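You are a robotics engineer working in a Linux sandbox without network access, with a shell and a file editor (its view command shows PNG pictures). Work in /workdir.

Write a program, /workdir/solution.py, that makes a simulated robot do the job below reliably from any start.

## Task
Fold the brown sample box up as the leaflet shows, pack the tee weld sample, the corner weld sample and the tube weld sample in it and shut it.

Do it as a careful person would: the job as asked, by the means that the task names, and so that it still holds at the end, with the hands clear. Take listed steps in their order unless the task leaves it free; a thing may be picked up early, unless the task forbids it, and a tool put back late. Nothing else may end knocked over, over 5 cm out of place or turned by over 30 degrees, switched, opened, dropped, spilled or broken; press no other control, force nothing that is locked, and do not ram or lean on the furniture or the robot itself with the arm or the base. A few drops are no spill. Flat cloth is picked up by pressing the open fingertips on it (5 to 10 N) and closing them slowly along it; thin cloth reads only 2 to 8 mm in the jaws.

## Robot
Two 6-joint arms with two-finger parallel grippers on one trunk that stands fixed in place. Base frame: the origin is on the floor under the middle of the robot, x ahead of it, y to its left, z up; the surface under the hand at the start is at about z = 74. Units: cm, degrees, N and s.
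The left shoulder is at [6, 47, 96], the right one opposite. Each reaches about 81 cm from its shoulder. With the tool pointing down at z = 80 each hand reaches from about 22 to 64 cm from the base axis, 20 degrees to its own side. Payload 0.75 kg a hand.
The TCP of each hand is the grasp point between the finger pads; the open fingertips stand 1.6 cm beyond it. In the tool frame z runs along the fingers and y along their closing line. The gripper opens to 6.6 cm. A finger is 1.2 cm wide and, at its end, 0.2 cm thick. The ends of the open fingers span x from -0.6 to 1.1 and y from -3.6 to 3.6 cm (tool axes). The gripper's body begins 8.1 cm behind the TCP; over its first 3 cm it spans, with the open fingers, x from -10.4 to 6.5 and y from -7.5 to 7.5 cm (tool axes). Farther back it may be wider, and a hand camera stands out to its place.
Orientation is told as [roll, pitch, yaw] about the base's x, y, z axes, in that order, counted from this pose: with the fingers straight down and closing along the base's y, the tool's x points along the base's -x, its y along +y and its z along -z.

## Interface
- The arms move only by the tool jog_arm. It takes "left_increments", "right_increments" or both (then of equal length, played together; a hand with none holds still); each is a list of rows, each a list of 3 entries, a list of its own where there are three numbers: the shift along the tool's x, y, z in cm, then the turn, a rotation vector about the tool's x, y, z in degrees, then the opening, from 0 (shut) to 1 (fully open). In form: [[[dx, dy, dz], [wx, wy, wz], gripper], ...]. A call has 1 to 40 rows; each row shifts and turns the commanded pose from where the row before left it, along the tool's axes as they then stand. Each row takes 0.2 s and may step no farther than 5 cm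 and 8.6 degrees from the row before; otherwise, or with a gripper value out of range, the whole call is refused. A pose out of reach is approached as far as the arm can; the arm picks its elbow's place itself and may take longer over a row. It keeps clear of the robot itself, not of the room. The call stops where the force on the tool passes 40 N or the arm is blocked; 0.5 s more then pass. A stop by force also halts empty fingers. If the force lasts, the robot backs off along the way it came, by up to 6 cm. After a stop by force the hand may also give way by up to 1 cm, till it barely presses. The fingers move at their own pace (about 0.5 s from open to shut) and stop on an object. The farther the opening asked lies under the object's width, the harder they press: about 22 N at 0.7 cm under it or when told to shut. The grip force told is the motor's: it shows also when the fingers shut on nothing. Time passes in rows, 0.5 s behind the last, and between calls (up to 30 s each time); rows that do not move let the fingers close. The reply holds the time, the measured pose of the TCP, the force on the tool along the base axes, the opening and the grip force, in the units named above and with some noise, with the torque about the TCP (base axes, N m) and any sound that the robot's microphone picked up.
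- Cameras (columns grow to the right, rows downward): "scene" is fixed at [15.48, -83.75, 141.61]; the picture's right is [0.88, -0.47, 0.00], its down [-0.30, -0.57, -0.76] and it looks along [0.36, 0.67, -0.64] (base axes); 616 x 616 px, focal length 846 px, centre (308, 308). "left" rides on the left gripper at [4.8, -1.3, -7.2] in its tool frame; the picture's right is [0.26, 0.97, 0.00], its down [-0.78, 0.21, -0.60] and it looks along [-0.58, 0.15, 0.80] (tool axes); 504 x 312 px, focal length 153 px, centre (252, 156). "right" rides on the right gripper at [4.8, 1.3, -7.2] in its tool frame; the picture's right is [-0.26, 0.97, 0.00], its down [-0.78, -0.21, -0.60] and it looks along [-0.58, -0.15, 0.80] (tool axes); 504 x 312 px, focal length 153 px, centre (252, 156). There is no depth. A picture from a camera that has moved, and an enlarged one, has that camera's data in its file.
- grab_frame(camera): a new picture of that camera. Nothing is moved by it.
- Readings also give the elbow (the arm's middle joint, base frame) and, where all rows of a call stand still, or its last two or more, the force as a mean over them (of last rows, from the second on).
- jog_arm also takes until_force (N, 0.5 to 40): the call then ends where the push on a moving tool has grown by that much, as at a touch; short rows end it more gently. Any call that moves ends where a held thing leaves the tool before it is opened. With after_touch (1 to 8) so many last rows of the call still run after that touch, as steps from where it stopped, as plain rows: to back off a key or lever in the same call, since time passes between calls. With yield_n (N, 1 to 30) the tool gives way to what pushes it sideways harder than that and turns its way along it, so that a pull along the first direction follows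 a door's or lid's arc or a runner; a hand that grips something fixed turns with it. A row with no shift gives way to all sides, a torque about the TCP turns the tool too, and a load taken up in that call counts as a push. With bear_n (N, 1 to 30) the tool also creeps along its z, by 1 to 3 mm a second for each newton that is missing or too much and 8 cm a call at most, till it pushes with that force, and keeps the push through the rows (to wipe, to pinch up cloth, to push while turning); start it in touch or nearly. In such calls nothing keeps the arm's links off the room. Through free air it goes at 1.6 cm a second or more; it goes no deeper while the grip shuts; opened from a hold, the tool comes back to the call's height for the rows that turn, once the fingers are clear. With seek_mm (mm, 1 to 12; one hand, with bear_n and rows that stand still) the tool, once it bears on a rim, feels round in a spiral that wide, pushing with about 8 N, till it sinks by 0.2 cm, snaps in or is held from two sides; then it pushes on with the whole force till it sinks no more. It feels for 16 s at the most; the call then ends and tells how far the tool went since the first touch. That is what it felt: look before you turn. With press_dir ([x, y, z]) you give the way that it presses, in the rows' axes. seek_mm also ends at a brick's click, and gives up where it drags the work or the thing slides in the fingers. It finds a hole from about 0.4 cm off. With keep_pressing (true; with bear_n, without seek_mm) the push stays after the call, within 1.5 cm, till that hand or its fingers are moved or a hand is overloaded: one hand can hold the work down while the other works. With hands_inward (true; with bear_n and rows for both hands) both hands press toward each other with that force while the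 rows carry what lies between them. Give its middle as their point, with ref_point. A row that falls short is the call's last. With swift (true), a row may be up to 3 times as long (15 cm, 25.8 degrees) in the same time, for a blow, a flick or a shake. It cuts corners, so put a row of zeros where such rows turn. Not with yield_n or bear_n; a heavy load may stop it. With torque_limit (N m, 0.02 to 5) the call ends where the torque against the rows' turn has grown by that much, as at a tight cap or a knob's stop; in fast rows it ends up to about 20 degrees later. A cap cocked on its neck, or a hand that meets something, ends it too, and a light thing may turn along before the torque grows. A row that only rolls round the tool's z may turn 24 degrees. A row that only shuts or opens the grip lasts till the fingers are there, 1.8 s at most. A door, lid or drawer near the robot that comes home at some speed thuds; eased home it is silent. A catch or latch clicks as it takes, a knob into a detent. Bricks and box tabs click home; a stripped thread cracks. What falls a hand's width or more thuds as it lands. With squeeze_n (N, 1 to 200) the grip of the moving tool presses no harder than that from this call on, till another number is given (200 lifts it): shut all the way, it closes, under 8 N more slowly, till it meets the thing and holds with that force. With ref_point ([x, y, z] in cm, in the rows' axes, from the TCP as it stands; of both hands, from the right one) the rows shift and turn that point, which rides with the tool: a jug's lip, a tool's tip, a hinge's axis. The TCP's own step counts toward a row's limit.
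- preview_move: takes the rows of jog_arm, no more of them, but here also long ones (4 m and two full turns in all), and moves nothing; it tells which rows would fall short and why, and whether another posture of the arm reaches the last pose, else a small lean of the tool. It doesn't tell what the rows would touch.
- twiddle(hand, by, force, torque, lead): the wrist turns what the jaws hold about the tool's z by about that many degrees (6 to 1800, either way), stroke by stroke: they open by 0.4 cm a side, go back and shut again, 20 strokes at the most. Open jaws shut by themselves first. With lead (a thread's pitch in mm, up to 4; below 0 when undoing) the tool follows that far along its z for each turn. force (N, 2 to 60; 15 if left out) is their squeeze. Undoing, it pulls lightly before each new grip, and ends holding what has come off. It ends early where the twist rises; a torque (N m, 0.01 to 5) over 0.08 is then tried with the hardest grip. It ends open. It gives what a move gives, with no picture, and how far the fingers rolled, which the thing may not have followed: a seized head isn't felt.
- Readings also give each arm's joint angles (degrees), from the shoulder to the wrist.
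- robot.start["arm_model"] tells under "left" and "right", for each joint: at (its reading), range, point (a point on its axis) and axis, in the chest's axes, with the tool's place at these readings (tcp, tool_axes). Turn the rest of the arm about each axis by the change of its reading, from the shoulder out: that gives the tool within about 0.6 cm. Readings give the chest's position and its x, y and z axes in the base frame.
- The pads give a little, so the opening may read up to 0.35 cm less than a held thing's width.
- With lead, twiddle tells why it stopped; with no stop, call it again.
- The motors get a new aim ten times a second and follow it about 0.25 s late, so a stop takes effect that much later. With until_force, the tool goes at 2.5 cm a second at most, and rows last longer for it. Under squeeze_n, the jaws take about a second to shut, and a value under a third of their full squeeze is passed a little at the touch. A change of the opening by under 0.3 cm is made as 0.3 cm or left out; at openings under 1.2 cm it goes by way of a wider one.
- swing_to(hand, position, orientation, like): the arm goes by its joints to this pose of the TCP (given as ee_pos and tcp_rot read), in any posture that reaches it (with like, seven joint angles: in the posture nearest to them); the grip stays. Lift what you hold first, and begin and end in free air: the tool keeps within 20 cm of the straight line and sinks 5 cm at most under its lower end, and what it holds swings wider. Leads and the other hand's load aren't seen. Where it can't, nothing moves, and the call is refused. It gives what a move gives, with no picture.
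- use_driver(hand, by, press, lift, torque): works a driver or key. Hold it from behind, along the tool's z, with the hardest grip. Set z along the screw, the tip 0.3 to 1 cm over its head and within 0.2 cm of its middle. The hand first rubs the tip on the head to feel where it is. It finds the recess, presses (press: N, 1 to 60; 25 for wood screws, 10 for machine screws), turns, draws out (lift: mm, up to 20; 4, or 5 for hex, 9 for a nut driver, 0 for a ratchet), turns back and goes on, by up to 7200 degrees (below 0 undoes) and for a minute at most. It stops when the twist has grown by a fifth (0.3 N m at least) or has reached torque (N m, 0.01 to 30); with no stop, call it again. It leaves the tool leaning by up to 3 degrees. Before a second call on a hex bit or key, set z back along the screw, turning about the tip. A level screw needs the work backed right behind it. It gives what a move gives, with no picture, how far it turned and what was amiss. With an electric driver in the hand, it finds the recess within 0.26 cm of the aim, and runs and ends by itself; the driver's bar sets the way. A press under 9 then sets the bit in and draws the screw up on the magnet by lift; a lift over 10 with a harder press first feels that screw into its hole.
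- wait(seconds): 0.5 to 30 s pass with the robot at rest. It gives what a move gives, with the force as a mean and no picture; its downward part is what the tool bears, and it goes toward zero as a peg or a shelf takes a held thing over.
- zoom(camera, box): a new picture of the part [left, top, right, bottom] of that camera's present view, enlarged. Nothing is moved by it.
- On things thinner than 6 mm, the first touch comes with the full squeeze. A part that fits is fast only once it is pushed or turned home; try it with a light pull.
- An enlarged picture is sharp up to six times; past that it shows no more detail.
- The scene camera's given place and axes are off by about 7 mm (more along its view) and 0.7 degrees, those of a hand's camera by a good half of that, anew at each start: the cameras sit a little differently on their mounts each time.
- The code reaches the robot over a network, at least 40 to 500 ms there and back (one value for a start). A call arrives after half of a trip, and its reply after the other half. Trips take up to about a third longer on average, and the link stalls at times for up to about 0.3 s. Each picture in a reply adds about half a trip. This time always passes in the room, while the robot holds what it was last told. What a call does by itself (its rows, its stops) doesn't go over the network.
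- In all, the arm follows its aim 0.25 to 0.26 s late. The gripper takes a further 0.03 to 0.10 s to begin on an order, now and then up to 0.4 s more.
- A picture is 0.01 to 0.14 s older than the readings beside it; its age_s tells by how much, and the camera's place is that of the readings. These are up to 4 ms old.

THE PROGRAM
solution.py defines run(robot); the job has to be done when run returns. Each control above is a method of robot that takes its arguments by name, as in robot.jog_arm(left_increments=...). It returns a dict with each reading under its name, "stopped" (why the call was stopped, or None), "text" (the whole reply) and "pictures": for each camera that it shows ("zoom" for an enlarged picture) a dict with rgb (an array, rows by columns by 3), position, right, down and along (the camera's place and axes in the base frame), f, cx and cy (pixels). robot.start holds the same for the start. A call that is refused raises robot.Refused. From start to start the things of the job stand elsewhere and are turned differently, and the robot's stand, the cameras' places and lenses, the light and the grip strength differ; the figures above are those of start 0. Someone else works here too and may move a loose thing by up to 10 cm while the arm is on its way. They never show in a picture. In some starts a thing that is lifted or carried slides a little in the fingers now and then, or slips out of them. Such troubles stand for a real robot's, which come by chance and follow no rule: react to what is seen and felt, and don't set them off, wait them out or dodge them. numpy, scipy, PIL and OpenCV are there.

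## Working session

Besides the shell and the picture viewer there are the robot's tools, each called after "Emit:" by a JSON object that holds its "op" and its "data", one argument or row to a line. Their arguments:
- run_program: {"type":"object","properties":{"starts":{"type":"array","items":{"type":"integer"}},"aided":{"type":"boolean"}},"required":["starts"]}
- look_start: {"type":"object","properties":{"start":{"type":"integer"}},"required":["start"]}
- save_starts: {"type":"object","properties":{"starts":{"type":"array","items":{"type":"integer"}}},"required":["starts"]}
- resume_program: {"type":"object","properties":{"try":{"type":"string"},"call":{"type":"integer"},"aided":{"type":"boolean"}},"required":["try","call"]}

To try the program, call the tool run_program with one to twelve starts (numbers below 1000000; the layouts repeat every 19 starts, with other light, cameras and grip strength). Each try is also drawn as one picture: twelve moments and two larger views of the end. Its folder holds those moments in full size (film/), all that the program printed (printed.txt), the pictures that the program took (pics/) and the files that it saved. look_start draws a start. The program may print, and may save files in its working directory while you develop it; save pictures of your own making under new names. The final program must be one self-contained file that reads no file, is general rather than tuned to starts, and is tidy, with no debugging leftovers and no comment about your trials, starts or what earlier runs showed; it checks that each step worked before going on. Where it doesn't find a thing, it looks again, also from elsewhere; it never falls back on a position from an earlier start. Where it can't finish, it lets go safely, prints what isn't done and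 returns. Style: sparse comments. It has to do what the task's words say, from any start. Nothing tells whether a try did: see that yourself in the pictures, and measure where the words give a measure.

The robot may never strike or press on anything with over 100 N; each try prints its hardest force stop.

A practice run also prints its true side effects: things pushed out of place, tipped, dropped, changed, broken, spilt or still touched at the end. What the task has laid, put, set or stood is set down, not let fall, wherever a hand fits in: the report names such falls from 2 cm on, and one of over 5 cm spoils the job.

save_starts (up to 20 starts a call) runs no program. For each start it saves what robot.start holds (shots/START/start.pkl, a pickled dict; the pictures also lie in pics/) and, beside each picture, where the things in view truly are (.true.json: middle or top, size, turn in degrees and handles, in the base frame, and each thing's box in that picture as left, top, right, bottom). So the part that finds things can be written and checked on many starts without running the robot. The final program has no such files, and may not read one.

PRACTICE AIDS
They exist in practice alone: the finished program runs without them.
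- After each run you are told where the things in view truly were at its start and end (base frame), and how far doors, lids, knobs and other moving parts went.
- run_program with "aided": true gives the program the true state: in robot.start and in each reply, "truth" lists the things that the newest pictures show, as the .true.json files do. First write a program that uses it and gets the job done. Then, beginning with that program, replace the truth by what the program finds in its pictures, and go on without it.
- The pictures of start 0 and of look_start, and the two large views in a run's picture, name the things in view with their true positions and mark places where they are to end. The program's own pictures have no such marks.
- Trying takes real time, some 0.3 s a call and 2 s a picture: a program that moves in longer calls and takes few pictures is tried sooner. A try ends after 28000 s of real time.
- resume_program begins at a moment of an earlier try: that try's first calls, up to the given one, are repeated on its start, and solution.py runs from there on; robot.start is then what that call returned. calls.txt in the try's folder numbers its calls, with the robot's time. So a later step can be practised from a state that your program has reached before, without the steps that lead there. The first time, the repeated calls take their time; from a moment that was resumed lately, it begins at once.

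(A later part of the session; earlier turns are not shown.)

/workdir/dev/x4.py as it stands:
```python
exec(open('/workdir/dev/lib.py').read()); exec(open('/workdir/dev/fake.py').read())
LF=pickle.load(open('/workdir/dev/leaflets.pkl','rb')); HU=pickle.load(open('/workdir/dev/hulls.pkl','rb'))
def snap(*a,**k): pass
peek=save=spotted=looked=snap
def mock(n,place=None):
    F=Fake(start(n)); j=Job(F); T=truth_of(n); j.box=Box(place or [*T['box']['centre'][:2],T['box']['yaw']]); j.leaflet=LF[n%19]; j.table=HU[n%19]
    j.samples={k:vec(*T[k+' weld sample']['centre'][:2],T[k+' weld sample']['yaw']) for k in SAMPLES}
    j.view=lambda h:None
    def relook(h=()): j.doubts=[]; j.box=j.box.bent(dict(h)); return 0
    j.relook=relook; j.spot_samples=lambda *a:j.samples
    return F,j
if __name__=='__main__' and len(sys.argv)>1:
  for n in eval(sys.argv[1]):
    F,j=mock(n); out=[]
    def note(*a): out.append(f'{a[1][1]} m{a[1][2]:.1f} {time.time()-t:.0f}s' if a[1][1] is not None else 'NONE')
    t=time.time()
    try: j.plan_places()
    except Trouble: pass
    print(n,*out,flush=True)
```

```bash
cd /workdir; cat src/g_lid.py src/h_pack.py dev/dbg.py dev/mk.sh
```

```text
# ---------------------------------------------------------------- the lid

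STRADDLE = 6.
LEAVES = [('wing', -1), ('wing', 1), 'flap']
BACK_CREASE = vec(0, WALL_Y, HALF_CARD)
STANCES = [{'base': 0, 'back': a} for a in range(0, 72, 8)] + [{'base': a, 'back': 0} for a in range(24, 72, 8)]


def outside(name, radius, **angles):
    """The point of a panel's outer face that lies this far from the middle of its crease, and the way into the panel there."""
    R, t = Box((0, 0, 0), angles).frames()[name]
    return R @ (PANELS[name].pivot + PANELS[name].away * radius - UP * HALF_CARD) + t - UP * TABLE, R[:, 2]


def leaf_crease(name):
    """The middle of the crease of a wing or the flap, and the bearing away from the lid there."""
    return ((0, FLAP_Y), 90) if name == 'flap' else ((name[1] * WING_X, 15.7), 90 - 90 * name[1])


class Lidder(Folder):
    def carry_way(self, place, x, flip, lean):
        p, R = vec(x, -5.3, 1.6), tool(90 * flip - 90, lean, 0)
        boxes = [self.box.towards(place, t) for t in np.linspace(0, 1, 6)]
        way = [(self.box.local(box.world(p)), self.box.axes.T @ box.axes @ R, 0, NO_PUSH) for box in boxes]
        return [(p + UP * 7, R, 0.5, NO_PUSH)] + way

    def carry_plan(self, place):
        return Ways(partial(self.carry_way, place), lambda x, flip, lean: abs(x) / 10 + abs(lean) / 40, (0, -4, 4, -7, 7), FLIPS, (0, 15, -15, 30, -30))

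    def carry(self, place):
        """Slides the box by its front wall to a place, or as far towards it as one grip allows."""
        if self.box.angles['base'] > 10:
            self.lower()
        stops = [self.box.towards(place, share).place for share in (1, 0.5, 0.25)]
        place = next((stop for stop in stops if self.share(self.carry_plan(stop))), None)
        if place is None:
            raise Trouble('no hand can move the box')
        hand, *kind = self.set_up(self.carry_plan(place))
        way = self.carry_way(place, *kind)
        self.go(**{hand: [(*way[1][:2], 0.5), way[1]]}, rest=3, step=1)
        self.go(**{hand: way[1:]}, step=1, spin=4, rest=2)
        self.box = Box(place, self.box.angles)
        self.go(**{hand: [(None, None, 0.5), (), (), way[0]]})
        self.relook()

    def tilt_way(self, s, flip, lean):
        """The jaws hold a side and rear the tray up about the back wall's crease."""
        p, R = vec(s * SIDE_X, 3, 1.6), tool(90 * flip, lean, -90)
        way = [(BACK_CREASE + rx(-a) @ (p - BACK_CREASE) + UP * 0.1, rx(-a) @ R, 0, NO_PUSH) for a in np.linspace(0, 94, 5)]
        return [(p + UP * 7, R, 0.45, NO_PUSH)] + way

    def tilt_plan(self):
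        return Ways(self.tilt_way, lambda s, flip, lean: abs(lean - 35) / 20, SIDES, FLIPS, (40, 35, 30, 20)), None

    def raise_back(self):
        """Creases the back wall against the table; it comes up when the tray is set down again."""
        hand, *kind = self.set_up(self.tilt_plan()[0])
        way, self.doubts = self.tilt_way(*kind), [STANCES]
        self.go(**{hand: (*way[1][:2], 0.45)}, free=True)
        self.go(**{hand: way[1]}, rest=4)
        self.go(**{hand: way[2:]}, spin=4)
        peek(self, 'peak')
        self.rig.wait(10)
        self.go(**{hand: way[-2:0:-1]}, step=1.2, spin=4, rest=2)
        self.go(**{hand: [(None, None, 0.45), (), (), (), (way[1][0] + UP * 8,)]})
        self.relook({'back': 44})

    def bend_way(self, name, skew, flip, first, peak):
        """The jaws take a wing or the flap from its edge and turn it about its crease."""
        L, t = Box((0, 0, 0), self.box.angles).frames()['lid']
        crease = L @ vec(*leaf_crease(name)[0], HALF_CARD) + t - UP * TABLE
        out, inner, along = L @ PANELS[name].away, L[:, 2], L[:, int(name != 'flap')]

        def point(a, back, low, grip):
            radial, normal = out * cos(a) + inner * sin(a), inner * cos(a) - out * sin(a)
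            R = axes(-radial * cos(skew) - along * sin(skew), normal * flip)
            return crease + 1.2 * radial - low * inner - back * R[:, 2], R, grip, NO_PUSH

        rest = 0.6 * (peak - 15)
        return ([point(first, 5, 1, 1), point(first, 0, 1, 1), point(first, 0, 1, 0.2), point(first, 0, 0.5, 0)]
                + [point(a, 0, 0.5, 0) for a in (*np.linspace(first, peak, 5)[1:], (peak + rest) / 2, rest)]
                + [point(rest, 0, 0.5, 0.6), point(rest, 5, 0.5, 0.6)])

    def bend_plan(self, name):
        skews, peaks = ((0, 20, -20, 40, -40), (85, 70)) if name == 'flap' else ((20, 30, 42, 55), (105, 85, 70))
        return (Ways(partial(self.bend_way, name), lambda skew, flip, first, peak: (peaks[0] - peak) / 60 + (first - 35) / 30 + abs(skew) / 100,
                     skews, FLIPS, (35, 45, 55), peaks), tip_holds([(0, 0.5), (4, 0.5), (-4, 0.5)], -90))

    def bend(self, name):
        if self.box.angles['base'] > 10:
            self.lower()
        hand, *kind = self.set_up(*self.bend_plan(name))
        way, self.doubts = self.bend_way(name, *kind), [any_angle(name, -24, 80)]
        self.go(**{hand: way[:2]}, free=True)
        self.go(**{hand: way[2:4]}, rest=2)
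        self.go(**{hand: way[4:8]})
        peek(self, 'peak')
        self.go(**{hand: way[8:]})
        self.relook({name: 0.6 * (kind[3] - 20)})

    def crease_way(self, plane):
        """The inner fingertip holds the lid on the table while the outer one leans over and folds the leaf in."""
        way = [plane.finger(-3.8, 0.1 + plane.floor + 0.2 * sin(lean), -lean, gap, (-inward, -17), outer=False) for lean, gap, inward in (
            (4, SPAN, 0), (9, 5.9, 1), (17, 5, 2), (24, 4.2, 2), (27, 3.3, 2), (26, 2.6, 2), (22, 2, 2), (15, 1.6, 2), (7, 1.5, 1))]
        raised = np.linspace(self.box.angles['back'] + 25, 5, 5)
        return [(BACK_CREASE + rx(a) @ (way[0][0] - BACK_CREASE), *way[0][1:3], NO_PUSH) for a in raised] + way

    def crease_plan(self, name):
        origin, outward = leaf_crease(name)
        return plane_ways(self.crease_way, [origin], outward, TILTS + (30, -30), slice(1, 10 if name == 'flap' else None, 2)), None

    def crease(self, name):
        """Wings are folded flat, so that they stand square; the flap less far, so that it will spring against the front wall."""
        hand, plane = self.set_up(self.crease_plan(name)[0])
        way, self.doubts = self.crease_way(plane), [STANCES, any_angle(name, 0, 120)]
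        depth = 5 + (self.whim > 0.5) if name == 'flap' else 8 + (self.whim > 0)
        self.go(**{hand: way[1:5]}, step=1)
        self.go(**{hand: [way[5][:3], way[5]]}, step=0.5)
        self.box = self.box.bent({'back': 0, 'base': self.box.angles['base'] + self.box.angles['back']})
        peek(self, 'down', plane.outer(self.box, self.rig[hand]))
        self.go(**{hand: way[6:5 + depth]}, step=0.35, spin=3, rest=15)
        peek(self, 'peak', plane.outer(self.box, self.rig[hand]))
        away = [plane.finger(-3.8, 0.2 + plane.floor + z, -lean, gap, (0, -force), outer=False)
                for lean, gap, force, z in ((22, 3.5, 3, 0), (15, 6, 0, 0), (15, 6, 0, 8))]
        self.go(**{hand: away})
        self.relook({name: 64 if name == 'flap' else 96})

    def lower_way(self, x, facing, lean, towards):
        R = tool(facing, lean, towards)
        way = [BACK_CREASE + rx(-a) @ (vec(x, 1.5, 0.4 + lowest(R)) - BACK_CREASE) for a in np.linspace(self.box.angles['base'] + 15, 0, 4)]
        return [(p, R, 0, NO_PUSH) for p in (way[0] + vec(0, 2, 6), *way, way[-1] + UP * 8)]

    def lower(self):
        """Tips the tray back onto its base."""
        hand, *kind = self.set_up(Ways(self.lower_way, lambda x, facing, lean, towards: lean / 30 + abs(x) / 20 + abs(sin(facing)) * 0.3,
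                                       (0, -4, 4), range(0, 360, 45), (10, 20), (45, 90, 135), check=slice(0, None, 2)))
        self.doubts = [STANCES]
        self.go(**{hand: self.lower_way(*kind)[1:]}, step=1)
        self.relook({'base': 0, 'back': self.box.angles['base']})
        if self.box.angles['base'] > 10:
            raise Trouble('the tray stays reared up')
        self.box = self.box.bent({'base': 0})

    def on_lid(self, lid, lean, facing, tilt, push):
        R = tool(facing, lean, 90) @ ry(tilt)
        p = outside('lid', 4.9, back=90, lid=lid)[0] + UP * 0.5 * abs(sin(tilt))
        return p + vec(0, cos(lean), -sin(lean)) * STRADDLE / 2, R, STRADDLE / SPAN, vec(*push)

    def shut_way(self, facing, tilt):
        """One finger draws the lid's top corner over with its slanted side, bearing down on it; the other ends up behind the back wall."""
        def corner(back, lid, lean, beyond, clear=0.):
            p = outside('lid', FLAP_Y - TOP_Y + HALF_CARD, back=back, lid=lid)[0]
            return (p - vec(0, sin(lean), cos(lean)) * beyond + vec(0, cos(lean), -sin(lean)) * (0.3 + 0.28 * beyond + clear + STRADDLE / 2),
                    tool(facing, lean, 90) @ ry(tilt), STRADDLE / SPAN, NO_PUSH)

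        back, lid = self.box.angles['back'], self.box.angles['lid']
        return [corner(back, lid, 20, -4, 2), corner(back, lid, 20, 1.5, 2), corner(60, lid + 3, 16, 1.5), corner(80, lid + 6, 4, 1.7),
                corner(91, 12, -8, 2.5), corner(91, 24, -15, 4), corner(91, 35, -17, 5.2),
                *[self.on_lid(lid, lean, facing, tilt, (0, 0, -2.5)) for lid, lean in ((46, -8), (56, 8), (62, 20), (66, 32))]]

    def tuck_way(self, lid, facing, lean, towards):
        """The shut fingertips push the flap in while the lid stands a little open, and go down with it."""
        R, way, rest = tool(facing, lean, towards), [], self.box.angles['flap']
        for lid, flap, radius, force in ((lid, rest - 35, 2.5, 0), (lid, rest, 2, 0), (lid, (rest + 108) / 2, 1.9, 3), (lid, 108, 1.8, 5), (79, 104, 1.6, 5)):
            p, inward = outside('flap', radius, back=89, lid=lid, flap=flap)
            way.append((p - inward * 0.3, R, 0, vec(0, force, 0)))
        return [(way[0][0] + vec(0, -3, 1), R, 0, NO_PUSH), *way]

    def shut_plan(self):
        return (Ways(partial(self.tuck_way, 66), lambda facing, lean, towards: abs(towards + 90) / 100 + 0.3 * abs(sin(facing)),
                     range(0, 360, 45), (20, 35, 50), range(-130, -49, 20), check=slice(1, None, 2)),
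                Ways(self.shut_way, lambda facing, tilt: abs(tilt) / 40, (0, 180), (0, 15, -15, 30, -30)), True)

    def shut(self):
        other, tuck_kind, kind = self.agree(*self.shut_plan())
        hand = OTHER[other]
        self.hover(**{hand: self.shut_way(*kind)[0], other: self.local_aside(other)})
        if self.relook() > 2:
            raise Trouble('the box has moved')
        way, stances = self.shut_way(*kind), [{'back': back, 'lid': lid} for back, lid in product(range(40, 91, 10), range(0, 91, 10))]
        self.doubts = [stances, any_angle('flap', 20, 110)]
        self.go(**{hand: way[1:] + [(None, None, None, (0, -2, -2.5))]}, step=0.7, spin=4)
        self.box = self.box.bent({'back': 91, 'lid': 65})
        self.hover(**{other: self.tuck_way(66, *tuck_kind)[0]})
        self.relook()
        snap(self, (0, 0, 5), 13, 'ready')
        tuck = self.tuck_way(self.box.angles['back'] + self.box.angles['lid'] - 88, *tuck_kind)
        self.doubts = [stances, any_angle('flap', 20, 110)]
        self.go(**{other: tuck[1:-1]}, step=0.5, rest=1)
        snap(self, (0, 0, 5), 13, 'pushed')
        self.go(**{hand: self.on_lid(80, 32, *kind, (0, -3, -6)), other: tuck[-1]}, step=0.3, rest=1)
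        snap(self, (0, 0, 5), 13, 'in')
        self.go(**{hand: self.on_lid(84, 32, *kind, (0, 0, -6)), other: [(vec(0, -5.8, 5), None, None, NO_PUSH), tuck[0]]})
        self.go(**{hand: self.on_lid(91, 32, *kind, (0, 0, -5))}, step=0.3, rest=3)
        snap(self, (0, 0, 5), 13, 'down')
        self.go(**{hand: [(None, None, None, NO_PUSH), (way[-1][0] + vec(0, 1, 12),)]})
        self.rig.wait(5)
        self.relook({'back': 88, 'lid': 94, 'flap': 84})


# ---------------------------------------------------------------- the samples

SLOTS = {'tee': (-5, 0.3), 'corner': (0, 0.3), 'tube': (5, 0.3)}
JAWS = {'tee': (0.1, 2.4), 'corner': (0.1, 2.4), 'tube': (1.8, 4.6)}
GRIP_TILTS = [(a, 0) for a in (0, 15, -15, 28, -28, 40, -40)] + list(product((0, 20, -20), (9, -9)))
DETOURS = [[]] + [[(x * s, y) for x, y in stops[first:]] for s in SIDES for first in (0, 1)
                  for stops in ([(13.8, 24), (13.8, 7), (9, 0.5)], [(19, 18), (19, 0)])]


class Packer(Lidder):
    def carry_line(self, name, goal, via):
        """The places (x, y, yaw), in the box's axes, by which a sample gets to a goal."""
        start = vec(*self.box.local((*self.samples[name][:2], TABLE))[:2], wrap(self.samples[name][2] - self.box.place[2]))
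        stops, t = np.array([start[:2], *via, goal[:2]]), np.linspace(0, 1, 12)
        along = np.r_[0, np.cumsum(length(np.diff(stops, axis=0)) + 0.01)]
        return np.stack([*(np.interp(t * along[-1], along, c) for c in stops.T), start[2] + (goal[2] - start[2]) * t], 1)

    def transfer_way(self, name, course, turned, tilt):
        """The jaws take a sample by its upright part and carry it low, round the lid and over the wall."""
        R, way = tool(turned) @ ry(tilt[0]) @ rx(tilt[1]), []
        low, line = 0.85 + lowest(R), self.carry_line(name, *course)
        for (x, y, _), A in zip(line, rz(line[:, 2])):
            high = 5 if self.locked and abs(x) < 20 and abs(y) < 17 else 2.8
            way.append((vec(x, y, low + high) + A[:, 1] * SAMPLES[name][2], A @ R, 0, NO_PUSH))
        first, last = ((vec(*p[:2], low), R, JAWS[name][1] / SPAN, NO_PUSH) for p, R, _, _ in (way[0], way[-1]))
        return [(first[0] + UP * 7, *first[1:]), first, *way, last]

    def plan_transfer(self, name, goals, vias):
        def clear(course):
            load = np.array([(*self.box.world((x, y, 5.8)), 4) for x, y, _ in self.carry_line(name, *course)])
            return self.inland(load).min() > min(2, *self.inland(load[[0, -1]])) - 0.5 and apart(load[1:], np.r_[lid, self.leaflet]) > 0

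        best, walls, lid = (-np.inf, None), self.card_balls(above=1), self.card_balls(above=4.6)
        courses = list(filter(clear, product(goals, vias)))
        if not courses:
            return None
        ways = Ways(partial(self.transfer_way, name), lambda course, turned, tilt: abs(tilt[0]) / 14 + abs(tilt[1]) / 8 + len(course[1]) / 6,
                    courses, range(0, 360, 45 if name == 'tube' else 180), GRIP_TILTS)
        ways.cost += length(np.diff(ways.p, axis=1)).sum(1) / 40 + length(np.diff(ways.R[..., 0], axis=1)).sum(1) / 5
        for hand in HANDS:
            other = self.rig[OTHER[hand]]
            idle = other.balls(other.solve(*self.aside(other.name)[:2]), 1)
            kinds, bodies, margins = self.postures(hand, ways)
            scores = np.minimum(margins, 3) - ways.cost[kinds] - self.whim * self.rng.random(len(kinds))
            for i in np.argsort(-scores):
                balls = bodies[i, :, 0]
                if scores[i] > best[0] and min(apart(balls, lid).min(), apart(balls[:, 6:], walls).min(), apart(balls, idle).min() - 1) > 0:
                    best = (scores[i], (hand, ways.kinds[kinds[i]]))
        return best[1]

    def peer(self, hand, spot, askew):
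        """A hand's goal above a spot, its jaws turned as near as may be to a bearing."""
        ways = Ways(lambda facing, lean, towards: [(self.box.local(vec(*spot[:2], TABLE + 10)), self.box.axes.T @ tool(facing, lean, towards), 1, NO_PUSH)],
                    lambda facing, lean, towards: lean / 25 + abs(sin(facing - askew)) * 2, range(0, 360, 20), (0, 20, 40), range(0, 360, 45))
        kinds, bodies, margins = self.postures(hand, ways)
        if len(kinds):
            arm = self.rig[hand]
            turned = np.abs(arm.solve(self.box.world(ways.p[kinds, 0]), self.box.axes @ ways.R[kinds, 0]) - arm.q).max(1)
            margins = np.minimum(margins, apart(bodies[:, 0, 0], self.card_balls(above=1)))
            return ways.way(*ways.kinds[kinds[(np.minimum(margins, 3) - ways.cost[kinds] - turned / 200).argmax()]])[0]

    def search(self, name):
        """Looks for a sample round its last known place, then all over the table."""
        last = self.samples.pop(name, None)
        spots = [] if last is None else [last]
        for spot in spots + [(32, 25), (32, -25), (48, 18), (48, -18), (35, 0), (55, 0), (30, 42), (30, -42), (50, -38)]:
            hand, views = HANDS[int(spot[1] < 0)], []
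            for askew in (0, 90):
                goal = self.peer(hand, spot, askew)
                if goal:
                    self.hover(**{hand: (goal[0] + UP * 5, *goal[1:]), OTHER[hand]: self.local_aside(OTHER[hand])})
                    views.append(self.view(hand))
            if name in self.spot_samples(views + [self.view('scene')]):
                return
        raise Trouble('the %s sample is not to be found' % name)

    def transfer(self, name, choice):
        if not choice:
            raise Trouble('no hand can move the %s sample' % name)
        (hand, kind), expected = choice, self.samples[name]
        note('transfer', name, choice)
        arm, way = self.rig[hand], self.transfer_way(name, *kind)
        self.let_go()
        self.hover(**{hand: self.peer(hand, expected, expected[2] + 90) or way[0], OTHER[hand]: self.local_aside(OTHER[hand])})
        views = [self.view(hand)]
        self.hover(**{hand: (*way[0][:2], 0.8)})
        if name not in self.spot_samples(views + [self.view(hand)], expected):
            return self.search(name)
        place, period = self.samples[name], {'tee': 180, 'corner': 360, 'tube': 90}[name]
        place[2] -= period * np.round((place[2] - expected[2]) / period)
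        if Box(place).off(expected) > 4:
            return
        way, (x, y, yaw) = self.transfer_way(name, *kind), kind[0][0]
        self.go(**{hand: [(way[1][0] + UP * 3, *way[1][1:]), way[1]]}, free=True)
        self.go(**{hand: (None, None, 0)}, rest=3)
        self.rig.carrying = hand
        try:
            for leg, step in ((way[2], 1), (way[3:-1], 1.6), ((way[-1][0] + UP * 1.2,), 1), ((way[-1][0] + UP * 0.1 + UP * 0.2 * bool(self.locked),), 0.5)):
                note('  gap', arm.gap)
                if arm.gap < JAWS[name][0]:
                    raise Trouble('the %s sample is not in the jaws' % name)
                self.go(**{hand: leg}, step=step, free=step > 0.5)
        except Trouble:
            if arm.gap > JAWS[name][0]:
                k = 2 + np.argmin([length(point[0][:2] - self.tip(hand)[:2]) for point in way[2:-1]])
                self.go(**{hand: way[k:1:-1] + [(way[1][0] + UP * 0.1,)]}, step=1)
            self.samples[name] = vec(*arm.pose()[0][:2], place[2])
            raise
        self.rig.carrying = None
        self.samples[name] = vec(*self.box.world((x, y, 0))[:2], self.box.place[2] + yaw)
        self.go(**{hand: [(None, None, way[-1][2] * 0.85), (), (), (way[-1][0] + UP * 9,)]})
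        self.go(**{hand: (None, None, 0.8)})
        if name not in self.spot_samples([self.view(hand)], self.samples[name]):
            self.search(name)

    def packed(self, name):
        if name not in self.samples:
            return False
        x, y, yaw = self.samples[name]
        corners = self.box.local(vec(x, y, TABLE) + sample_parts(name)[0] @ rz(-yaw))
        return (np.abs(corners[:, :2] - (0, 0.2)) < (8.2, 4.2)).all()

    def plan_rest(self, name, swept, liking):
        """The way to the best liked of the free spots that lie clear of the card."""
        spots, yaw = GRID[::5, ::5].reshape(-1, 3), wrap(self.samples[name][2] - self.box.place[2])
        things = [(swept, 6.3), (self.leaflet, 9)] + [(place[None], 8) for other, place in self.samples.items() if other != name]
        reach = gap_to(np.array([arm.shoulder for arm in self.rig.arms.values()]), spots)
        slack = np.min([gap_to(points, spots) - gap for points, gap in things] + [self.inland(spots) - 4.5, spots[:, 0] - 24, reach - 22, 65 - reach], 0)
        costs = gap_to(liking[None], spots) - 5 * np.minimum(slack, 2) + 2 * np.maximum(reach - 56, 0)
        spots = spots[slack > 0][np.argsort(costs[slack > 0])]
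        for i in range(0, min(len(spots), 64), 8):
            choice = self.plan_transfer(name, [(*self.box.local(spot)[:2], yaw + twist) for spot in spots[i:i + 8] for twist in (0, 60, -60)], [[]])
            if choice:
                return choice

    def pack(self, name):
        """Takes a sample to its place in the box or, if no hand can do that, to a spot nearer to it."""
        if name not in self.samples:
            return self.search(name)
        goals = [(*SLOTS[name], yaw) for yaw in range(-270, 271, 90 if name == 'tube' else 180)]
        self.transfer(name, self.plan_transfer(name, goals, DETOURS) or self.plan_rest(name, self.box.spots(), self.box.origin))

    def in_the_way(self, name, swept):
        return name not in self.samples or gap_to(swept, self.samples[name]) < 5.5 - self.whim

    def park(self, name, swept):
        """Sets a sample down clear of where the card will be."""
        if name not in self.samples:
            return self.search(name)
        self.transfer(name, self.plan_rest(name, swept, self.samples[name]))

import pickle, base64, zlib, time, traceback
np.set_printoptions(precision=2,suppress=True,linewidth=200)
_log=open('log.txt','w'); _G={'spy':None,'v':None}
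def note(*a):
    _log.write(' '.join(str(round(float(x),2)) if isinstance(x,(float,np.floating)) else str(x) for x in a).replace('np.float64','').replace('\n',' ')+'\n'); _log.flush()
def tparse(r):
    t=r.get('truth',[]); t=t['things'] if isinstance(t,dict) else t
    return {x['name'].replace('brown sample box ','').replace('brown sample box','box'):x for x in t}
SHORT={'left side':('ls',('side',-1)),'right side':('rs',('side',1)),'left front ear':('lfe',('front ear',-1)),'right front ear':('rfe',('front ear',1)),'left back ear':('lbe',('back ear',-1)),'right back ear':('rbe',('back ear',1)),'front wall':('fw','front'),'wall top':('wt','top'),'inner wall':('iw','inner'),'back wall':('bw','back'),'lid':('lid','lid'),'left lid wing':('lw',('wing',-1)),'right lid wing':('rw',('wing',1)),'lid flap':('fl','flap')}
def angs(j,T,box=None):
    box=box or j.box; out=[]
    for k,(s,n) in SHORT.items():
        e=box.angles[n]+(box.angles['base'] if n=='back' else 0); t=T[k]['now'] if k in T else None
        if n in j.locked and (t is None or abs(t-e)<15) or j.locked and 'ear' in k and (t is None or abs(t-e)<15): continue
        if abs(e)>1 or t is not None and abs(t)>1: out.append(f"{s}={e:.0f}"+(f"/{t:.0f}" if t is not None else ''))
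    if box.angles['base']>1: out.append(f"base={box.angles['base']:.0f}")
    out.append(str(box.place.round(1)))
    if 'box' in T: d=box.place-[*T['box']['centre'][:2],T['box']['yaw']]; d[2]=wrap(d[2]); out.append('err'+str(d.round(1))+(f" TILT {T['box']['tilt']}" if T['box']['tilt'] else ''))
    return ' '.join(out)
class Spy:
    def __init__(s,robot,n=0): s._r=robot; s.n=n; s.start=robot.start; s.Refused=robot.Refused; s.clock=0; s.T={}; s.aided='truth' in robot.start; _G['spy']=s; s.t0=time.time()
    def __getattr__(s,k):
        f=getattr(s._r,k)
        def g(**kw):
            r=f(**kw); s.n+=1; s.clock=r.get('clock',s.clock)
            if k=='grab_frame': _G['md5']=hashlib.md5(np.ascontiguousarray(r['pictures'][kw['camera']]['rgb']).tobytes()).hexdigest()
            if k in('jog_arm','wait','swing_to'): s.T={}
            else: s.T.update(tparse(r))
            for l in r['text'].split('\n'):
                if any(w in l.lower() for w in ('click','thud','sound','heard','crack')): note('  SOUND',l[:150])
            if k=='jog_arm':
                if r['stopped']: note('  STOP',s.n,r['stopped'][:120])
                for l in r['text'].split('\n'):
                    if any(w in l for w in ('short','clear','reach','itself')): note('  TEXT',s.n,l[:200])
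            return r
        return g
def stamp(j): return f'#{j.robot.n} t={j.robot.clock:.0f}'
def snap(j,p=(0,0,2),half=18,tag='',*vals):
    if not j.box: return
    v=_G['v']; P=j.box.world(p); u,w=v.project(P); s=half*v.f/((P-v.eye)@v.axes[:,2])
    s=min(s,307); u=np.clip(u,s,616-s); w=np.clip(w,s,616-s)
    j.robot.zoom(camera='scene',box=[int(u-s),int(w-s),int(u+s),int(w+s)]); note('  snap',stamp(j),tag,*vals,angs(j,j.robot.T))
def peek(j,tag,*vals):
    if j.robot.aided: snap(j,(0,2,2),18,tag,*vals)
    else: note('  peek',stamp(j),tag,*vals)
def looked(j,views,box,matched,missed,wide): note('  look',stamp(j),'WIDE'*wide,f'{matched}/{missed}',angs(j,j.robot.T,box))
def spotted(j,views,found):
    T=j.robot.T; out=[]
    for k,p in found.items():
        t=T.get(k+' weld sample'); out.append(f'{k} {p.round(1)}'+(' err'+str((p-[*t['centre'][:2],t['yaw']]).round(1)) if t else ''))
    note('  spotted',stamp(j),*out)
def _plain(o):
    if isinstance(o,dict): return {k:_plain(v) for k,v in o.items()}
    if isinstance(o,list): return [_plain(v) for v in o]
    if isinstance(o,tuple): return tuple(_plain(v) for v in o)
    if type(o).__name__ in ('Box','Arm'): return ('@',type(o).__name__,_plain(o.__dict__))
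    return o
def _rich(o):
    if isinstance(o,dict): return {k:_rich(v) for k,v in o.items()}
    if isinstance(o,list): return [_rich(v) for v in o]
    if isinstance(o,tuple) and len(o)==3 and isinstance(o[0],str) and o[0]=='@':
        x=globals()[o[1]].__new__(globals()[o[1]]); x.__dict__.update(_rich(o[2])); return x
    if isinstance(o,tuple): return tuple(_rich(v) for v in o)
    return o
class Enough(Exception): pass
import hashlib
_view,_relook=Bench.view,Bench.relook
def _v(j,camera):
    v=_view(j,camera); _G.setdefault('views',[]).append(dict(cam=camera,md5=_G['md5'],eye=v.eye,axes=v.axes,f=v.f,centre=v.centre,q=getattr(v,'q',None))); return v
def _r(j,hoped=()):
    _G['views']=[]; d=dict(n=j.robot.n,box=_plain(j.box),hoped=dict(hoped),doubts=list(j.doubts),locked=list(j.locked),arms={h:(a.q+a.offset,a.gap) for h,a in j.rig.arms.items()},shoulders={h:a.shoulder for h,a in j.rig.arms.items()},table=j.table,by=traceback.extract_stack()[-2].name)
    try: return _relook(j,hoped)
    finally:
        d.update(views=_G['views'],found=_plain(j.box),truth=dict(j.robot.T))
        with open('looks.pkl','ab') as f: pickle.dump(d,f)
Bench.view,Bench.relook=_v,_r
def save(j,name):
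    d={k:v for k,v in j.__dict__.items() if k not in('robot','rig','sightings','rng')}
    pickle.dump(dict(job=_plain(d),arms=_plain(j.rig.arms),n=j.robot.n,scene=_G['pic'],stage=_G['stage']),open(f'ck_{name}.pkl','wb'))
    note('CHECKPOINT',name,stamp(j),f'real {time.time()-j.robot.t0:.0f}')
    if name==UNTIL: raise Enough
def run(robot):
    if STATE is None or robot.start.get('clock',0)<1:
        j=Job(Spy(robot)); _G['pic']={**robot.start['pictures']['scene'],'rgb':np.zeros((4,4,3),np.uint8)}; first=0
    else:
        d=min((pickle.loads(zlib.decompress(base64.b64decode(x))) for x in STATE),key=lambda d:sum(length(d['arms'][h][2]['told'][0]-robot.start[h+'_ee_pos']) for h in HANDS)); j=Job.__new__(Job); j.__dict__.update(_rich(d['job'])); j.robot=Spy(robot,d['n']); j.rng=np.random.default_rng(0); j.sightings=[]; j.surveyed=[]
        j.rig=Rig.__new__(Rig); j.rig.robot=j.robot; j.rig.arms=_rich(d['arms']); j.rig.heard=''; j.rig.carrying=None; j.rig.adrift=False; j.rig.take(robot.start); _G['pic']=d['scene']; first=d['stage']
    _G['v']=View(_G['pic'])
    try:
        if 'experiment' in globals(): return experiment(j)
        for i,(name,stage) in list(enumerate(STAGES.items()))[first:]:
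            _G['stage']=i; stage(j); _G['stage']=i+1; save(j,stage.__name__)
        note('DONE',stamp(j))
    except Enough: pass
    except Trouble as e:
        note('GAVE UP',e); snap(j)
    except Exception:
        note('CRASH',traceback.format_exc()[-900:])
#!/bin/sh
# mk.sh [UNTIL] ["checkpoint.pkl ..."] [extra.py]
cd /workdir; cat src/*.py dev/dbg.py $3 > solution.py
python3 - "$1" $2 >> solution.py <<'EOP'
import sys,base64,zlib,pickle
print('UNTIL=%r'%sys.argv[1])
B=[open(f,'rb').read() for f in sys.argv[2:]]
print('STATE=%r'%([base64.b64encode(zlib.compress(b)).decode() for b in B] or None))
for f,b in zip(sys.argv[2:],B): print(f,'resume at call',pickle.loads(b)['n'],file=sys.stderr)
EOP
python3 -m py_compile solution.py
```

```bash
cd /workdir; cat dev/lr.sh dev/lg.sh; ls runs | tail -30; for s in 24 20 29; do echo == $s; grep -n -E "place|STEP|TROUBLE|GAVE|over|down|closed|SOUND" runs/094_start$s/log.txt | cut -c1-200 | tail -42; done
```

```text
#!/bin/sh
# lr.sh RUN 'grep' [lines]
grep -E "$2" /workdir/runs/$1/log.txt | sed -E "s/(${D:-lbe|rbe})=[0-9/-]+ //g; s/array|np.float64//g; s/([0-9]\.[0-9]{2})[0-9]+/\1/g; s/ +/ /g; s/[()]//g" | cut -c1-${W:-140} | head -${3:-30}
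#!/bin/sh
# lg.sh RUN_START 'from pattern' [lines]: a tidy piece of one log
cd /workdir; sed -n "/$2/,\$p" runs/$1/log.txt | grep -vE "${X:-sample\?|  gap|misses}" | sed -E 's/array//g; s/([0-9]\.[0-9]{2})[0-9]+/\1/g; s/ +/ /g; s/[()]//g' | head -${3:-30} | cut -c1-${W:-190}
087_start21
087_start22
087_start23
087_start24
087_start25
087_start27
087_start29
087_start33
088_start20
089_start20
090_start24
090_start26
090_start29
090_start30
090_start32
090_start33
090_start34
090_start35
090_start36
090_start37
094_start104
094_start105
094_start107
094_start20
094_start24
094_start26
094_start29
094_start35
094_start36
094_start37
== 24
8:place ears ((1.827314054035753), array([ 37.5,  -5. , -42. ]))
9:place front ((0.7878169465373472), array([ 43.5,   1. , -42. ]))
10:place roll ((1.8396771566955117), array([ 43.5,   1. , -42. ]))
11:place back ((2.0), array([ 38.,   0., -36.]))
12:place leaves ((1.6313289171267447), array([ 32.5,  -6. , -42. ]))
13:place lid ((2.0), array([ 35.,  -1., -33.]))
15:STEP put the tee sample aside 0
31:STEP put the corner sample aside 0
48:STEP bring the box within reach 0
64:STEP fold a side up 0
72:STEP fold a side up 0
78:STEP fold a side up 1
87:STEP fold an ear in 0
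93:STEP fold an ear in 0
98:STEP fold an ear in 0
103:STEP fold an ear in 0
109:STEP bring the box within reach 0
116:STEP raise the front wall 0
122:STEP raise the front wall 1
131:STEP lock the front wall 0
137:  snap #289 t=477 over ls=93/92 rs=97/92 lfe=94/94 rfe=95/94 lbe=95/95 rbe=89/93 fw=44/89 wt=9/69 iw=7/11 [ 43.9   1.5 -41.3] err[ 0.2 -0.   1.7]
138:  snap #291 t=480 down -0.3 ls=93/92 rs=97/92 lfe=94/89 rfe=95/89 lbe=95/95 rbe=89/93 fw=44/87 wt=9/96 iw=7/33 [ 43.8   1.5 -41.3] err[0.1 0.  1.7]
139:  snap #293 t=484 closed 3.39 ls=93/92 rs=97/92 lfe=94/89 rfe=95/89 lbe=95/95 rbe=89/93 fw=44/84 wt=9/81 iw=7/52 [ 43.8   1.4 -41.3] err[0.1 0.  0.7]
141:STEP lock the front wall 1
151:  snap #332 t=557 over ls=97/92 rs=95/92 lfe=92/89 rfe=94/89 lbe=94/95 rbe=91/93 fw=50/58 wt=26/70 iw=11/53 [ 44.    1.9 -41.5] err[0.3 0.1 0.5]
152:  snap #334 t=561 down 3.27 ls=97/92 rs=95/92 lfe=92/90 rfe=94/91 lbe=94/95 rbe=91/93 fw=50/70 wt=26/74 iw=11/46 [ 44.    2.  -41.5] err[0.3 0.1 0.5]
153:TROUBLE lock the front wall the inner wall does not go down
156:STEP lock the front wall 2
164:TROUBLE lock the front wall the hands cannot get at the box
167:place roll ((1.2968224571478637), array([ 42.43,   2.26, -45.08]))
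180:STEP lock the front wall 3
190:  snap #427 t=715 over ls=93/92 rs=96/92 lfe=91/88 rfe=93/89 lbe=93/95 rbe=94/92 fw=51/59 wt=22/71 iw=10/51 [ 42.7   3.  -44.1] err[-0.1  0.2  0.9]
191:  snap #429 t=718 down 3.3 ls=93/92 rs=96/92 lfe=91/90 rfe=93/92 lbe=93/95 rbe=94/92 fw=51/68 wt=22/78 iw=10/41 [ 42.7   3.1 -44.1] err[-0.1  0.3 -0.1]
192:TROUBLE lock the front wall the inner wall does not go down
195:STEP lock the front wall 4
203:TROUBLE lock the front wall the hands cannot get at the box
206:GAVE UP could not lock the front wall
== 20
8:place ears ((1.7808646815756042), array([ 37.5,  -5. , -42. ]))
9:place front ((0.7878169465373472), array([ 43.5,   1. , -42. ]))
10:place roll ((1.8230350265470676), array([ 43.5,   1. , -42. ]))
11:place back ((2.0), array([ 38.,   0., -36.]))
12:place leaves ((1.6313289171267447), array([ 32.5,  -6. , -42. ]))
13:place lid ((2.0), array([ 35.,  -1., -33.]))
15:STEP put the tee sample aside 0
28:STEP put the corner sample aside 0
42:STEP put the tube sample aside 0
54:STEP bring the box within reach 0
64:STEP fold a side up 0
70:STEP fold a side up 1
78:STEP fold a side up 0
87:STEP fold an ear in 0
93:STEP fold an ear in 0
98:STEP fold an ear in 0
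103:STEP fold an ear in 0
110:STEP bring the box within reach 0
117:STEP raise the front wall 0
123:STEP raise the front wall 1
132:STEP lock the front wall 0
138:  snap #293 t=462 over ls=93/90 rs=96/90 lfe=93/92 rfe=97/98 lbe=94/97 rbe=92/92 fw=45/87 wt=10/68 iw=3/11 [ 43.8   2.2 -42.5] err[-0.1 -0.6 -0.5]
139:  snap #295 t=465 down 2.38 ls=93/91 rs=96/92 lfe=93/92 rfe=97/98 lbe=94/97 rbe=92/92 fw=45/85 wt=10/90 iw=3/25 [ 44.2   2.7 -42.5] err[-0.1 -0.5 -1.5]
140:TROUBLE lock the front wall the inner wall does not go down
143:STEP lock the front wall 1
153:  snap #334 t=527 over ls=92/91 rs=94/90 lfe=94/89 rfe=96/89 lbe=94/97 rbe=94/92 fw=50/80 wt=16/78 iw=23/15 [ 43.7   3.6 -39.7] err[ 0.2 -0.5 -0.7]
155:TROUBLE lock the front wall a hand was stopped: stopped in row 10 (right hand): the force on the tool passed its limit at 40 N (the readings are from after the stop) (hand on the other arm); the c
158:STEP lock the front wall 2
166:TROUBLE lock the front wall the hands cannot get at the box
169:place roll ((1.3939084732686737), array([ 41.26,   1.02, -40.32]))
176:STEP lock the front wall 3
182:  snap #403 t=627 over ls=93/91 rs=94/90 lfe=92/91 rfe=92/88 lbe=94/97 rbe=93/92 fw=47/64 wt=22/97 iw=7/14 [ 41.8   1.4 -42.4] err[ 0.1 -0.6 -1.4]
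183:  snap #405 t=630 down 3.33 ls=93/91 rs=94/92 lfe=92/92 rfe=92/130 lbe=94/97 rbe=93/92 fw=47/79 wt=22/97 iw=7/7 [ 41.8   1.5 -42.4] err[ 0.1 -0.5 -1.4]
184:TROUBLE lock the front wall the inner wall does not go down
194:STEP lock the front wall 4
204:  snap #458 t=714 over ls=93/91 rs=92/90 lfe=92/92 rfe=92/98 lbe=95/97 rbe=94/92 fw=45/52 wt=36/42 iw=33/13 [ 41.3   2.5 -43.4] err[ 0.2 -0.4 -0.4]
205:  snap #460 t=717 down -0.3 ls=93/91 rs=92/90 lfe=92/92 rfe=92/98 lbe=95/97 rbe=94/92 fw=45/82 wt=36/42 iw=33/13 [ 41.3   2.5 -43.4] err[ 0.2 -0.4 -0.4]
206:  snap #462 t=724 closed 0.29 ls=93/91 rs=92/90 lfe=92/92 rfe=92/98 lbe=95/97 rbe=94/92 fw=45/88 wt=36/16 iw=33/3 [ 41.7   3.  -43.4] err[ 0.1 -0.4 -3.4]
208:GAVE UP could not lock the front wall
== 29
14:place lid ((1.520842576250045), array([ 36.5,   2. , -33. ]))
16:STEP put the tube sample aside 0
27:STEP bring the box within reach 0
37:STEP fold a side up 0
45:STEP fold a side up 0
51:STEP fold a side up 1
57:STEP fold a side up 2
66:STEP fold an ear in 0
71:STEP fold an ear in 0
75:TROUBLE fold an ear in a hand was stopped: stopped in row 1 (left hand): the force on the tool passed its limit at 40 N (the readings are from after the stop); the commanded pose is now the measure
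78:STEP fold an ear in 1
83:STEP fold an ear in 0
84:TROUBLE fold an ear in the hands cannot get at the box
87:place ears ((1.003168284318885), array([ 37.88,  13.34, -37.15]))
94:STEP fold an ear in 1
99:STEP fold an ear in 0
105:STEP bring the box within reach 0
124:STEP raise the front wall 0
130:STEP raise the front wall 1
131:TROUBLE raise the front wall the hands cannot get at the box
134:place front ((1.295686886774253), array([ 40.71,  10.42, -77.01]))
147:STEP raise the front wall 2
168:STEP lock the front wall 0
174:  snap #400 t=597 over ls=97/92 rs=100/89 lfe=94/92 rfe=85/92 lbe=85/89 rbe=98/93 fw=45/84 wt=7/73 iw=6/12 [ 43.5   4.5 -72.2] err[0.1 0.4 0.8]
175:  snap #402 t=600 down 2.48 ls=97/92 rs=100/92 lfe=94/92 rfe=85/100 lbe=85/89 rbe=98/93 fw=45/84 wt=7/84 iw=6/33 [ 43.6   4.6 -72.2] err[0.2 0.3 0.8]
176:TROUBLE lock the front wall the inner wall does not go down
179:STEP lock the front wall 1
189:  snap #441 t=663 over ls=97/92 rs=69/89 lfe=94/90 rfe=84/89 lbe=85/86 rbe=98/93 fw=53/49 wt=-2/29 iw=41/26 [ 43.8   4.5 -71.4] err[0.3 0.4 0.6]
190:  snap #443 t=666 down -0.36 ls=97/92 rs=69/89 lfe=94/90 rfe=84/89 lbe=85/86 rbe=98/93 fw=53/74 wt=-2/29 iw=41/26 [ 43.8   4.5 -71.4] err[0.3 0.3 0.6]
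191:  snap #445 t=669 closed 0.29 ls=97/92 rs=69/89 lfe=94/90 rfe=84/89 lbe=85/86 rbe=98/93 fw=53/88 wt=-2/7 iw=41/14 [ 43.8   4.6 -71.4] err[0.3 0.4 0.6]
193:STEP lock the front wall 2
203:  snap #484 t=740 over ls=97/92 rs=92/90 lfe=94/90 rfe=87/89 lbe=81/79 rbe=98/93 fw=51/60 wt=24/76 iw=9/44 [ 44.2   5.3 -70.5] err[0.6 0.5 0.5]
204:  snap #486 t=743 down 3.19 ls=97/92 rs=92/93 lfe=94/90 rfe=87/122 lbe=81/79 rbe=98/93 fw=51/71 wt=24/82 iw=9/32 [ 44.3   5.3 -70.5] err[0.7 0.5 0.5]
205:TROUBLE lock the front wall the inner wall does not go down
244:STEP lock the front wall 3
254:  snap #606 t=891 over ls=91/92 rs=86/90 lfe=95/90 rfe=79/88 lbe=75/76 rbe=100/93 fw=53/60 wt=22/82 iw=11/36 bw=0/1 [ 44.3   4.6 -70.4] err[0.5 0.4 0.6]
255:  snap #608 t=894 down 3.2 ls=91/92 rs=86/92 lfe=95/90 rfe=79/125 lbe=75/76 rbe=100/93 fw=53/68 wt=22/86 iw=11/29 bw=0/1 [ 44.3   4.7 -70.4] err[0.4 0.4 0.6]
256:TROUBLE lock the front wall the inner wall does not go down
283:STEP lock the front wall 4
293:  snap #703 t=1014 over ls=95/92 rs=92/90 lfe=94/90 rfe=75/88 lbe=72/58 rbe=101/93 fw=51/46 wt=26/86 iw=13/36 [ 44.3   4.7 -70.6] err[0.1 0.2 0.4]
295:TROUBLE lock the front wall a hand was stopped: stopped in row 10 (right hand): the force on the tool passed its limit at 40 N (the readings are from after the stop); the commanded pose is now the
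298:GAVE UP could not lock the front wall
```

```bash
cd /workdir; X='sample\?|  gap|misses' W=230 dev/lg.sh 094_start20 'CHECKPOINT raised' 28; echo; X='sample\?|  gap|misses' W=230 dev/lg.sh 094_start29 'CHECKPOINT raised' 10; ls runs/094_start20 runs/094_start20/pics | head -30; grep -n "place\|CHECKP" runs/094_start29/log.txt | head -20
```

```text
CHECKPOINT raised #274 t=433 real 357
STEP lock the front wall 0
share 2.80, 'right', 90, 30, -45, 90, 30, -45
 look #279 t=439 403/2 ls=87/83 rs=90/84 lfe=94/92 rfe=96/98 lbe=95/97 rbe=92/92 fw=43/45 wt=11/9 iw=5/1 [ 43.9 1.9 -42.1] err[ 0. -0.7 -1.1]
 look #284 t=446 409/2 ls=94/91 rs=94/90 lfe=93/92 rfe=97/98 lbe=94/97 rbe=92/92 fw=42/45 wt=12/9 iw=5/1 [ 43.8 2.1 -42.8] err[ 0. -0.6 -0.8]
share 0.88, 'right', Plane2.0, -1, 10,, -2, 4, 40, 0, 315
 look #288 t=450 378/23 ls=93/91 rs=96/90 lfe=93/92 rfe=97/98 lbe=94/97 rbe=92/92 fw=45/45 wt=10/9 iw=3/1 [ 43.9 2. -42.5] err[ 0.1 -0.7 -0.5]
 snap #293 t=462 over ls=93/90 rs=96/90 lfe=93/92 rfe=97/98 lbe=94/97 rbe=92/92 fw=45/87 wt=10/68 iw=3/11 [ 43.8 2.2 -42.5] err[-0.1 -0.6 -0.5]
 snap #295 t=465 down 2.38 ls=93/91 rs=96/92 lfe=93/92 rfe=97/98 lbe=94/97 rbe=92/92 fw=45/85 wt=10/90 iw=3/25 [ 44.2 2.7 -42.5] err[-0.1 -0.5 -1.5]
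TROUBLE lock the front wall the inner wall does not go down
 snap #296 t=465 ls=93/91 rs=96/92 lfe=93/92 rfe=97/98 lbe=94/97 rbe=92/92 fw=45/85 wt=10/90 iw=3/25 [ 44.2 2.7 -42.5] err[-0.1 -0.6 -1.5]
 look #302 t=475 550/1 ls=93/91 rs=95 lfe=93/89 rfe=97/89 lbe=94/97 rbe=92 fw=54/50 wt=15/55 iw=54/15 [ 43.6 2.9 -39. ] err[ 0.1 -0.7 -1. ]
STEP lock the front wall 1
share 2.93, 'right', Plane2.0, -1, 0,, 2, 4, 40, 30, 45
 look #306 t=480 331/2 ls=94/91 rs=93/90 lfe=93/89 rfe=96/89 lbe=95/97 rbe=92/92 fw=57/50 wt=15/55 iw=52/15 [ 43.6 3. -39.2] err[ 0.1 -0.6 -1.2]
 snap #311 t=494 flat ls=94/91 rs=93/90 lfe=93/89 rfe=96/89 lbe=95/97 rbe=92/92 fw=57/87 wt=15/12 iw=52/3 [ 43.6 3.4 -39.2] err[ 0.1 -0.5 -1.2]
 look #315 t=497 332/1 ls=94/91 rs=94/90 lfe=93 rfe=96/89 lbe=95/97 rbe=91/92 fw=50/49 wt=18/28 iw=23/11 [ 43.6 3.3 -39. ] err[ 0.1 -0.7 -1. ]
share 1.84, 'right', 90, 30, -45, 90, 30, 45
 look #320 t=505 403/15 ls=94/91 rs=95/90 lfe=94/89 rfe=96/89 lbe=95/97 rbe=93/92 fw=50/49 wt=18/28 iw=22/11 [ 43.4 3.4 -39.3] err[ 0. -0.7 -1.3]
 look #325 t=512 424/20 ls=94/91 rs=95/90 lfe=94/89 rfe=96/89 lbe=94/97 rbe=94/92 fw=50/49 wt=17/28 iw=22/11 [ 43.5 3.4 -39.7] err[ 0. -0.6 -0.7]
share 0.23, 'right', Plane2.0, -1, -10,, -2, 4, 26, 0, 0
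 look #329 t=516 539/15 ls=92/91 rs=94/90 lfe=94/89 rfe=96/89 lbe=94/97 rbe=94/92 fw=50/49 wt=16/28 iw=23/11 [ 43.6 3.3 -39.7] err[ 0.1 -0.7 -0.7]
 snap #334 t=527 over ls=92/91 rs=94/90 lfe=94/89 rfe=96/89 lbe=94/97 rbe=94/92 fw=50/80 wt=16/78 iw=23/15 [ 43.7 3.6 -39.7] err[ 0.2 -0.5 -0.7]
 STOP 335 stopped in row 10 right hand: the force on the tool passed its limit at 40 N the readings are from after the stop h
TROUBLE lock the front wall a hand was stopped: stopped in row 10 right hand: the force on the tool passed its limit at 40 N the readings are from after the stop hand on the other arm; the commanded pose is now the measured one
 snap #336 t=530 ls=92/91 rs=94/90 lfe=94/91 rfe=96/94 lbe=94/97 rbe=94/92 fw=50/62 wt=16/94 iw=23/15 [ 43.7 3.6 -39.7] err[-0.2 -1. -0.7]
 look #341 t=536 676/1 ls=93/91 rs=94 lfe=94/91 rfe=96/94 lbe=94/97 rbe=94 fw=51/49 wt=34/50 iw=33/15 [ 44. 3.8 -39.7] err[ 0. -0.8 -0.7]
STEP lock the front wall 2

CHECKPOINT raised #353 t=532 real 488
drag {'left': [-6., 17.], 'right': [-0., -3.]} [ 43.5 4. -72. ]
 look #358 t=541 437/1 ls=94/92 rs=87/83 lfe=93/92 rfe=88/92 lbe=85 rbe=97/94 fw=45/46 wt=8/8 iw=8/1 [ 41.2 11.6 -75.5] err[0.1 0.2 0.5]
 look #368 t=555 456/0 ls=94 rs=88/83 lfe=93/92 rfe=88/92 lbe=86/89 rbe=97/94 fw=45/44 wt=7/8 iw=7/1 [ 42.9 5.4 -74.7] err[0.2 0.2 0.3]
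drag {'left': [-6., 17.], 'right': [ 0., -3.]} [ 43.5 4. -72. ]
 look #372 t=558 337/2 ls=95/92 rs=87/83 lfe=93/92 rfe=88/92 lbe=86/89 rbe=97 fw=46/44 wt=8/8 iw=7/1 [ 42.8 5.4 -75. ] err[ 0.1 0.2 -0. ]
 look #382 t=570 367/2 ls=94/92 rs=87/83 lfe=93/92 rfe=88/92 lbe=84 rbe=97/93 fw=46/44 wt=8/8 iw=7/1 [ 43.4 4.1 -72.3] err[0.2 0.2 0.7]
STEP lock the front wall 0
share 3.0, 'right', 270, 30, 0, 270, 30, -45
 look #386 t=574 325/9 ls=97/92 rs=94/83 lfe=93/92 rfe=87/92 lbe=85/89 rbe=97/93 fw=44/44 wt=8/8 iw=7/1 [ 43.4 4.2 -72.3] err[0.2 0.3 0.7]
runs/094_start20:
calls.txt
ck_cleared.pkl
ck_fold_sides.pkl
ck_prepare.pkl
ck_raised.pkl
ck_sides.pkl
ck_survey.pkl
film
film.png
log.txt
looks.pkl
pics
printed.txt
solution.py

runs/094_start20/pics:
000_left.json
000_left.png
000_right.json
000_right.png
000_scene.json
000_scene.png
001_scene.json
001_scene.png
003_left.json
003_left.png
005_left.json
005_left.png
008_left.json
9:place ears ((-0.8685361255144532), array([ 36. ,  11.5, -48. ]))
10:place front ((0.6250721140002475), array([ 40.5,  11.5, -72. ]))
11:place roll ((0.6644868613354107), array([ 43.5,   4. , -72. ]))
12:place back ((2.0), array([ 38.,   0., -36.]))
13:place leaves ((0.22828343354905245), array([ 35.5,   3. , -12. ]))
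14:place lid ((1.520842576250045), array([ 36.5,   2. , -33. ]))
15:CHECKPOINT survey #21 t=25 real 80
26:CHECKPOINT cleared #34 t=67 real 104
36:CHECKPOINT prepare #67 t=106 real 138
65:CHECKPOINT sides #149 t=251 real 249
87:place ears ((1.003168284318885), array([ 37.88,  13.34, -37.15]))
104:CHECKPOINT fold_sides #240 t=381 real 356
134:place front ((1.295686886774253), array([ 40.71,  10.42, -77.01]))
155:CHECKPOINT raised #353 t=532 real 488
```

```bash
cd /workdir; cat dev/ck.py dev/x6.py dev/mock.py | head -150; cat dev/mont.py; ls runs/094_start20/pics | wc -l
```

```text
import sys
args=sys.argv[1:]; sys.argv=sys.argv[:1]
exec(open('/workdir/dev/x4.py').read())
src=open('/workdir/dev/dbg.py').read(); exec(src[src.index('def _rich'):src.index('class Enough')])
def from_ck(run,name):
    n=int(run.split('start')[1]); d=pickle.load(open(f'/workdir/runs/{run}/ck_{name}.pkl','rb'))
    F,j=mock(n if n<39 else n%19); j.__dict__.update({k:v for k,v in _rich(d['job']).items()}); return F,j
# whole job on the kinematic stand-in
import sys
args=sys.argv[1:]; sys.argv=sys.argv[:1]
exec(open('/workdir/dev/x4.py').read())
JAWS={k:(-1,v[1]) for k,v in JAWS.items()}
for n in eval(args[0]):
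    F,j=mock(n); out=[]; t=time.time()
    def note(*a):
        if a[0].startswith('TROUBLE'): out.append(str(a[1:]))
        if len(args)>1: print(*a)
    def roll(orig=j.roll_front):
        orig(); j.box,j.locked=j.box.bent(TRAY),list(TRAY)
    j.roll_front=roll
    type(j).anchor=property(lambda s:None,lambda s,v:None)
    j.take_stock=lambda n:None; j.find_things=lambda:None; table_sides=lambda v:j.table
    try:
        for name,st in STAGES.items(): st(j); L=np.array(F.log); out.append(f'{F.clock:.0f}:{L.min(0)[1:].round(0).astype(int)}'); F.log=[]
    except Trouble as e: out.append('GAVE UP '+str(e))
    print(n,f'{time.time()-t:.0f}s',*out,flush=True)
exec(open('/workdir/dev/u6.py').read().split("if __name__")[0])
def angs(*a): return ''
def tparse(*a): return ''
def save(j,n): F.report(n)
def guard(f): return f
_n=note
def note(*a):
    if isinstance(a[0],str) and a[0] in ('share',): _n(*a)
F,j=mock(8,Packer,eval(sys.argv[2]) if len(sys.argv)>2 else None)
exec(open(sys.argv[1]).read()); run(j)
import sys,glob
from PIL import Image,ImageDraw
# usage: mont.py cols width files...
cols=int(sys.argv[1]); w=int(sys.argv[2]); fs=sys.argv[3:]
ims=[Image.open(f).convert('RGB') for f in fs]
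ims=[i.resize((w,int(i.height*w/i.width)),Image.LANCZOS) for i in ims]
rows=[ims[i:i+cols] for i in range(0,len(ims),cols)]
H=[max(i.height for i in r) for r in rows]
W=Image.new('RGB',(cols*w,sum(H))); d=ImageDraw.Draw(W); k=0
for j,r in enumerate(rows):
    for i,im in enumerate(r):
        W.paste(im,(i*w,sum(H[:j]))); d.text((i*w+3,sum(H[:j])+2),fs[k].split('/')[-1][:-4],fill=(255,255,0)); k+=1
W.save('/tmp/m.png')
452
```

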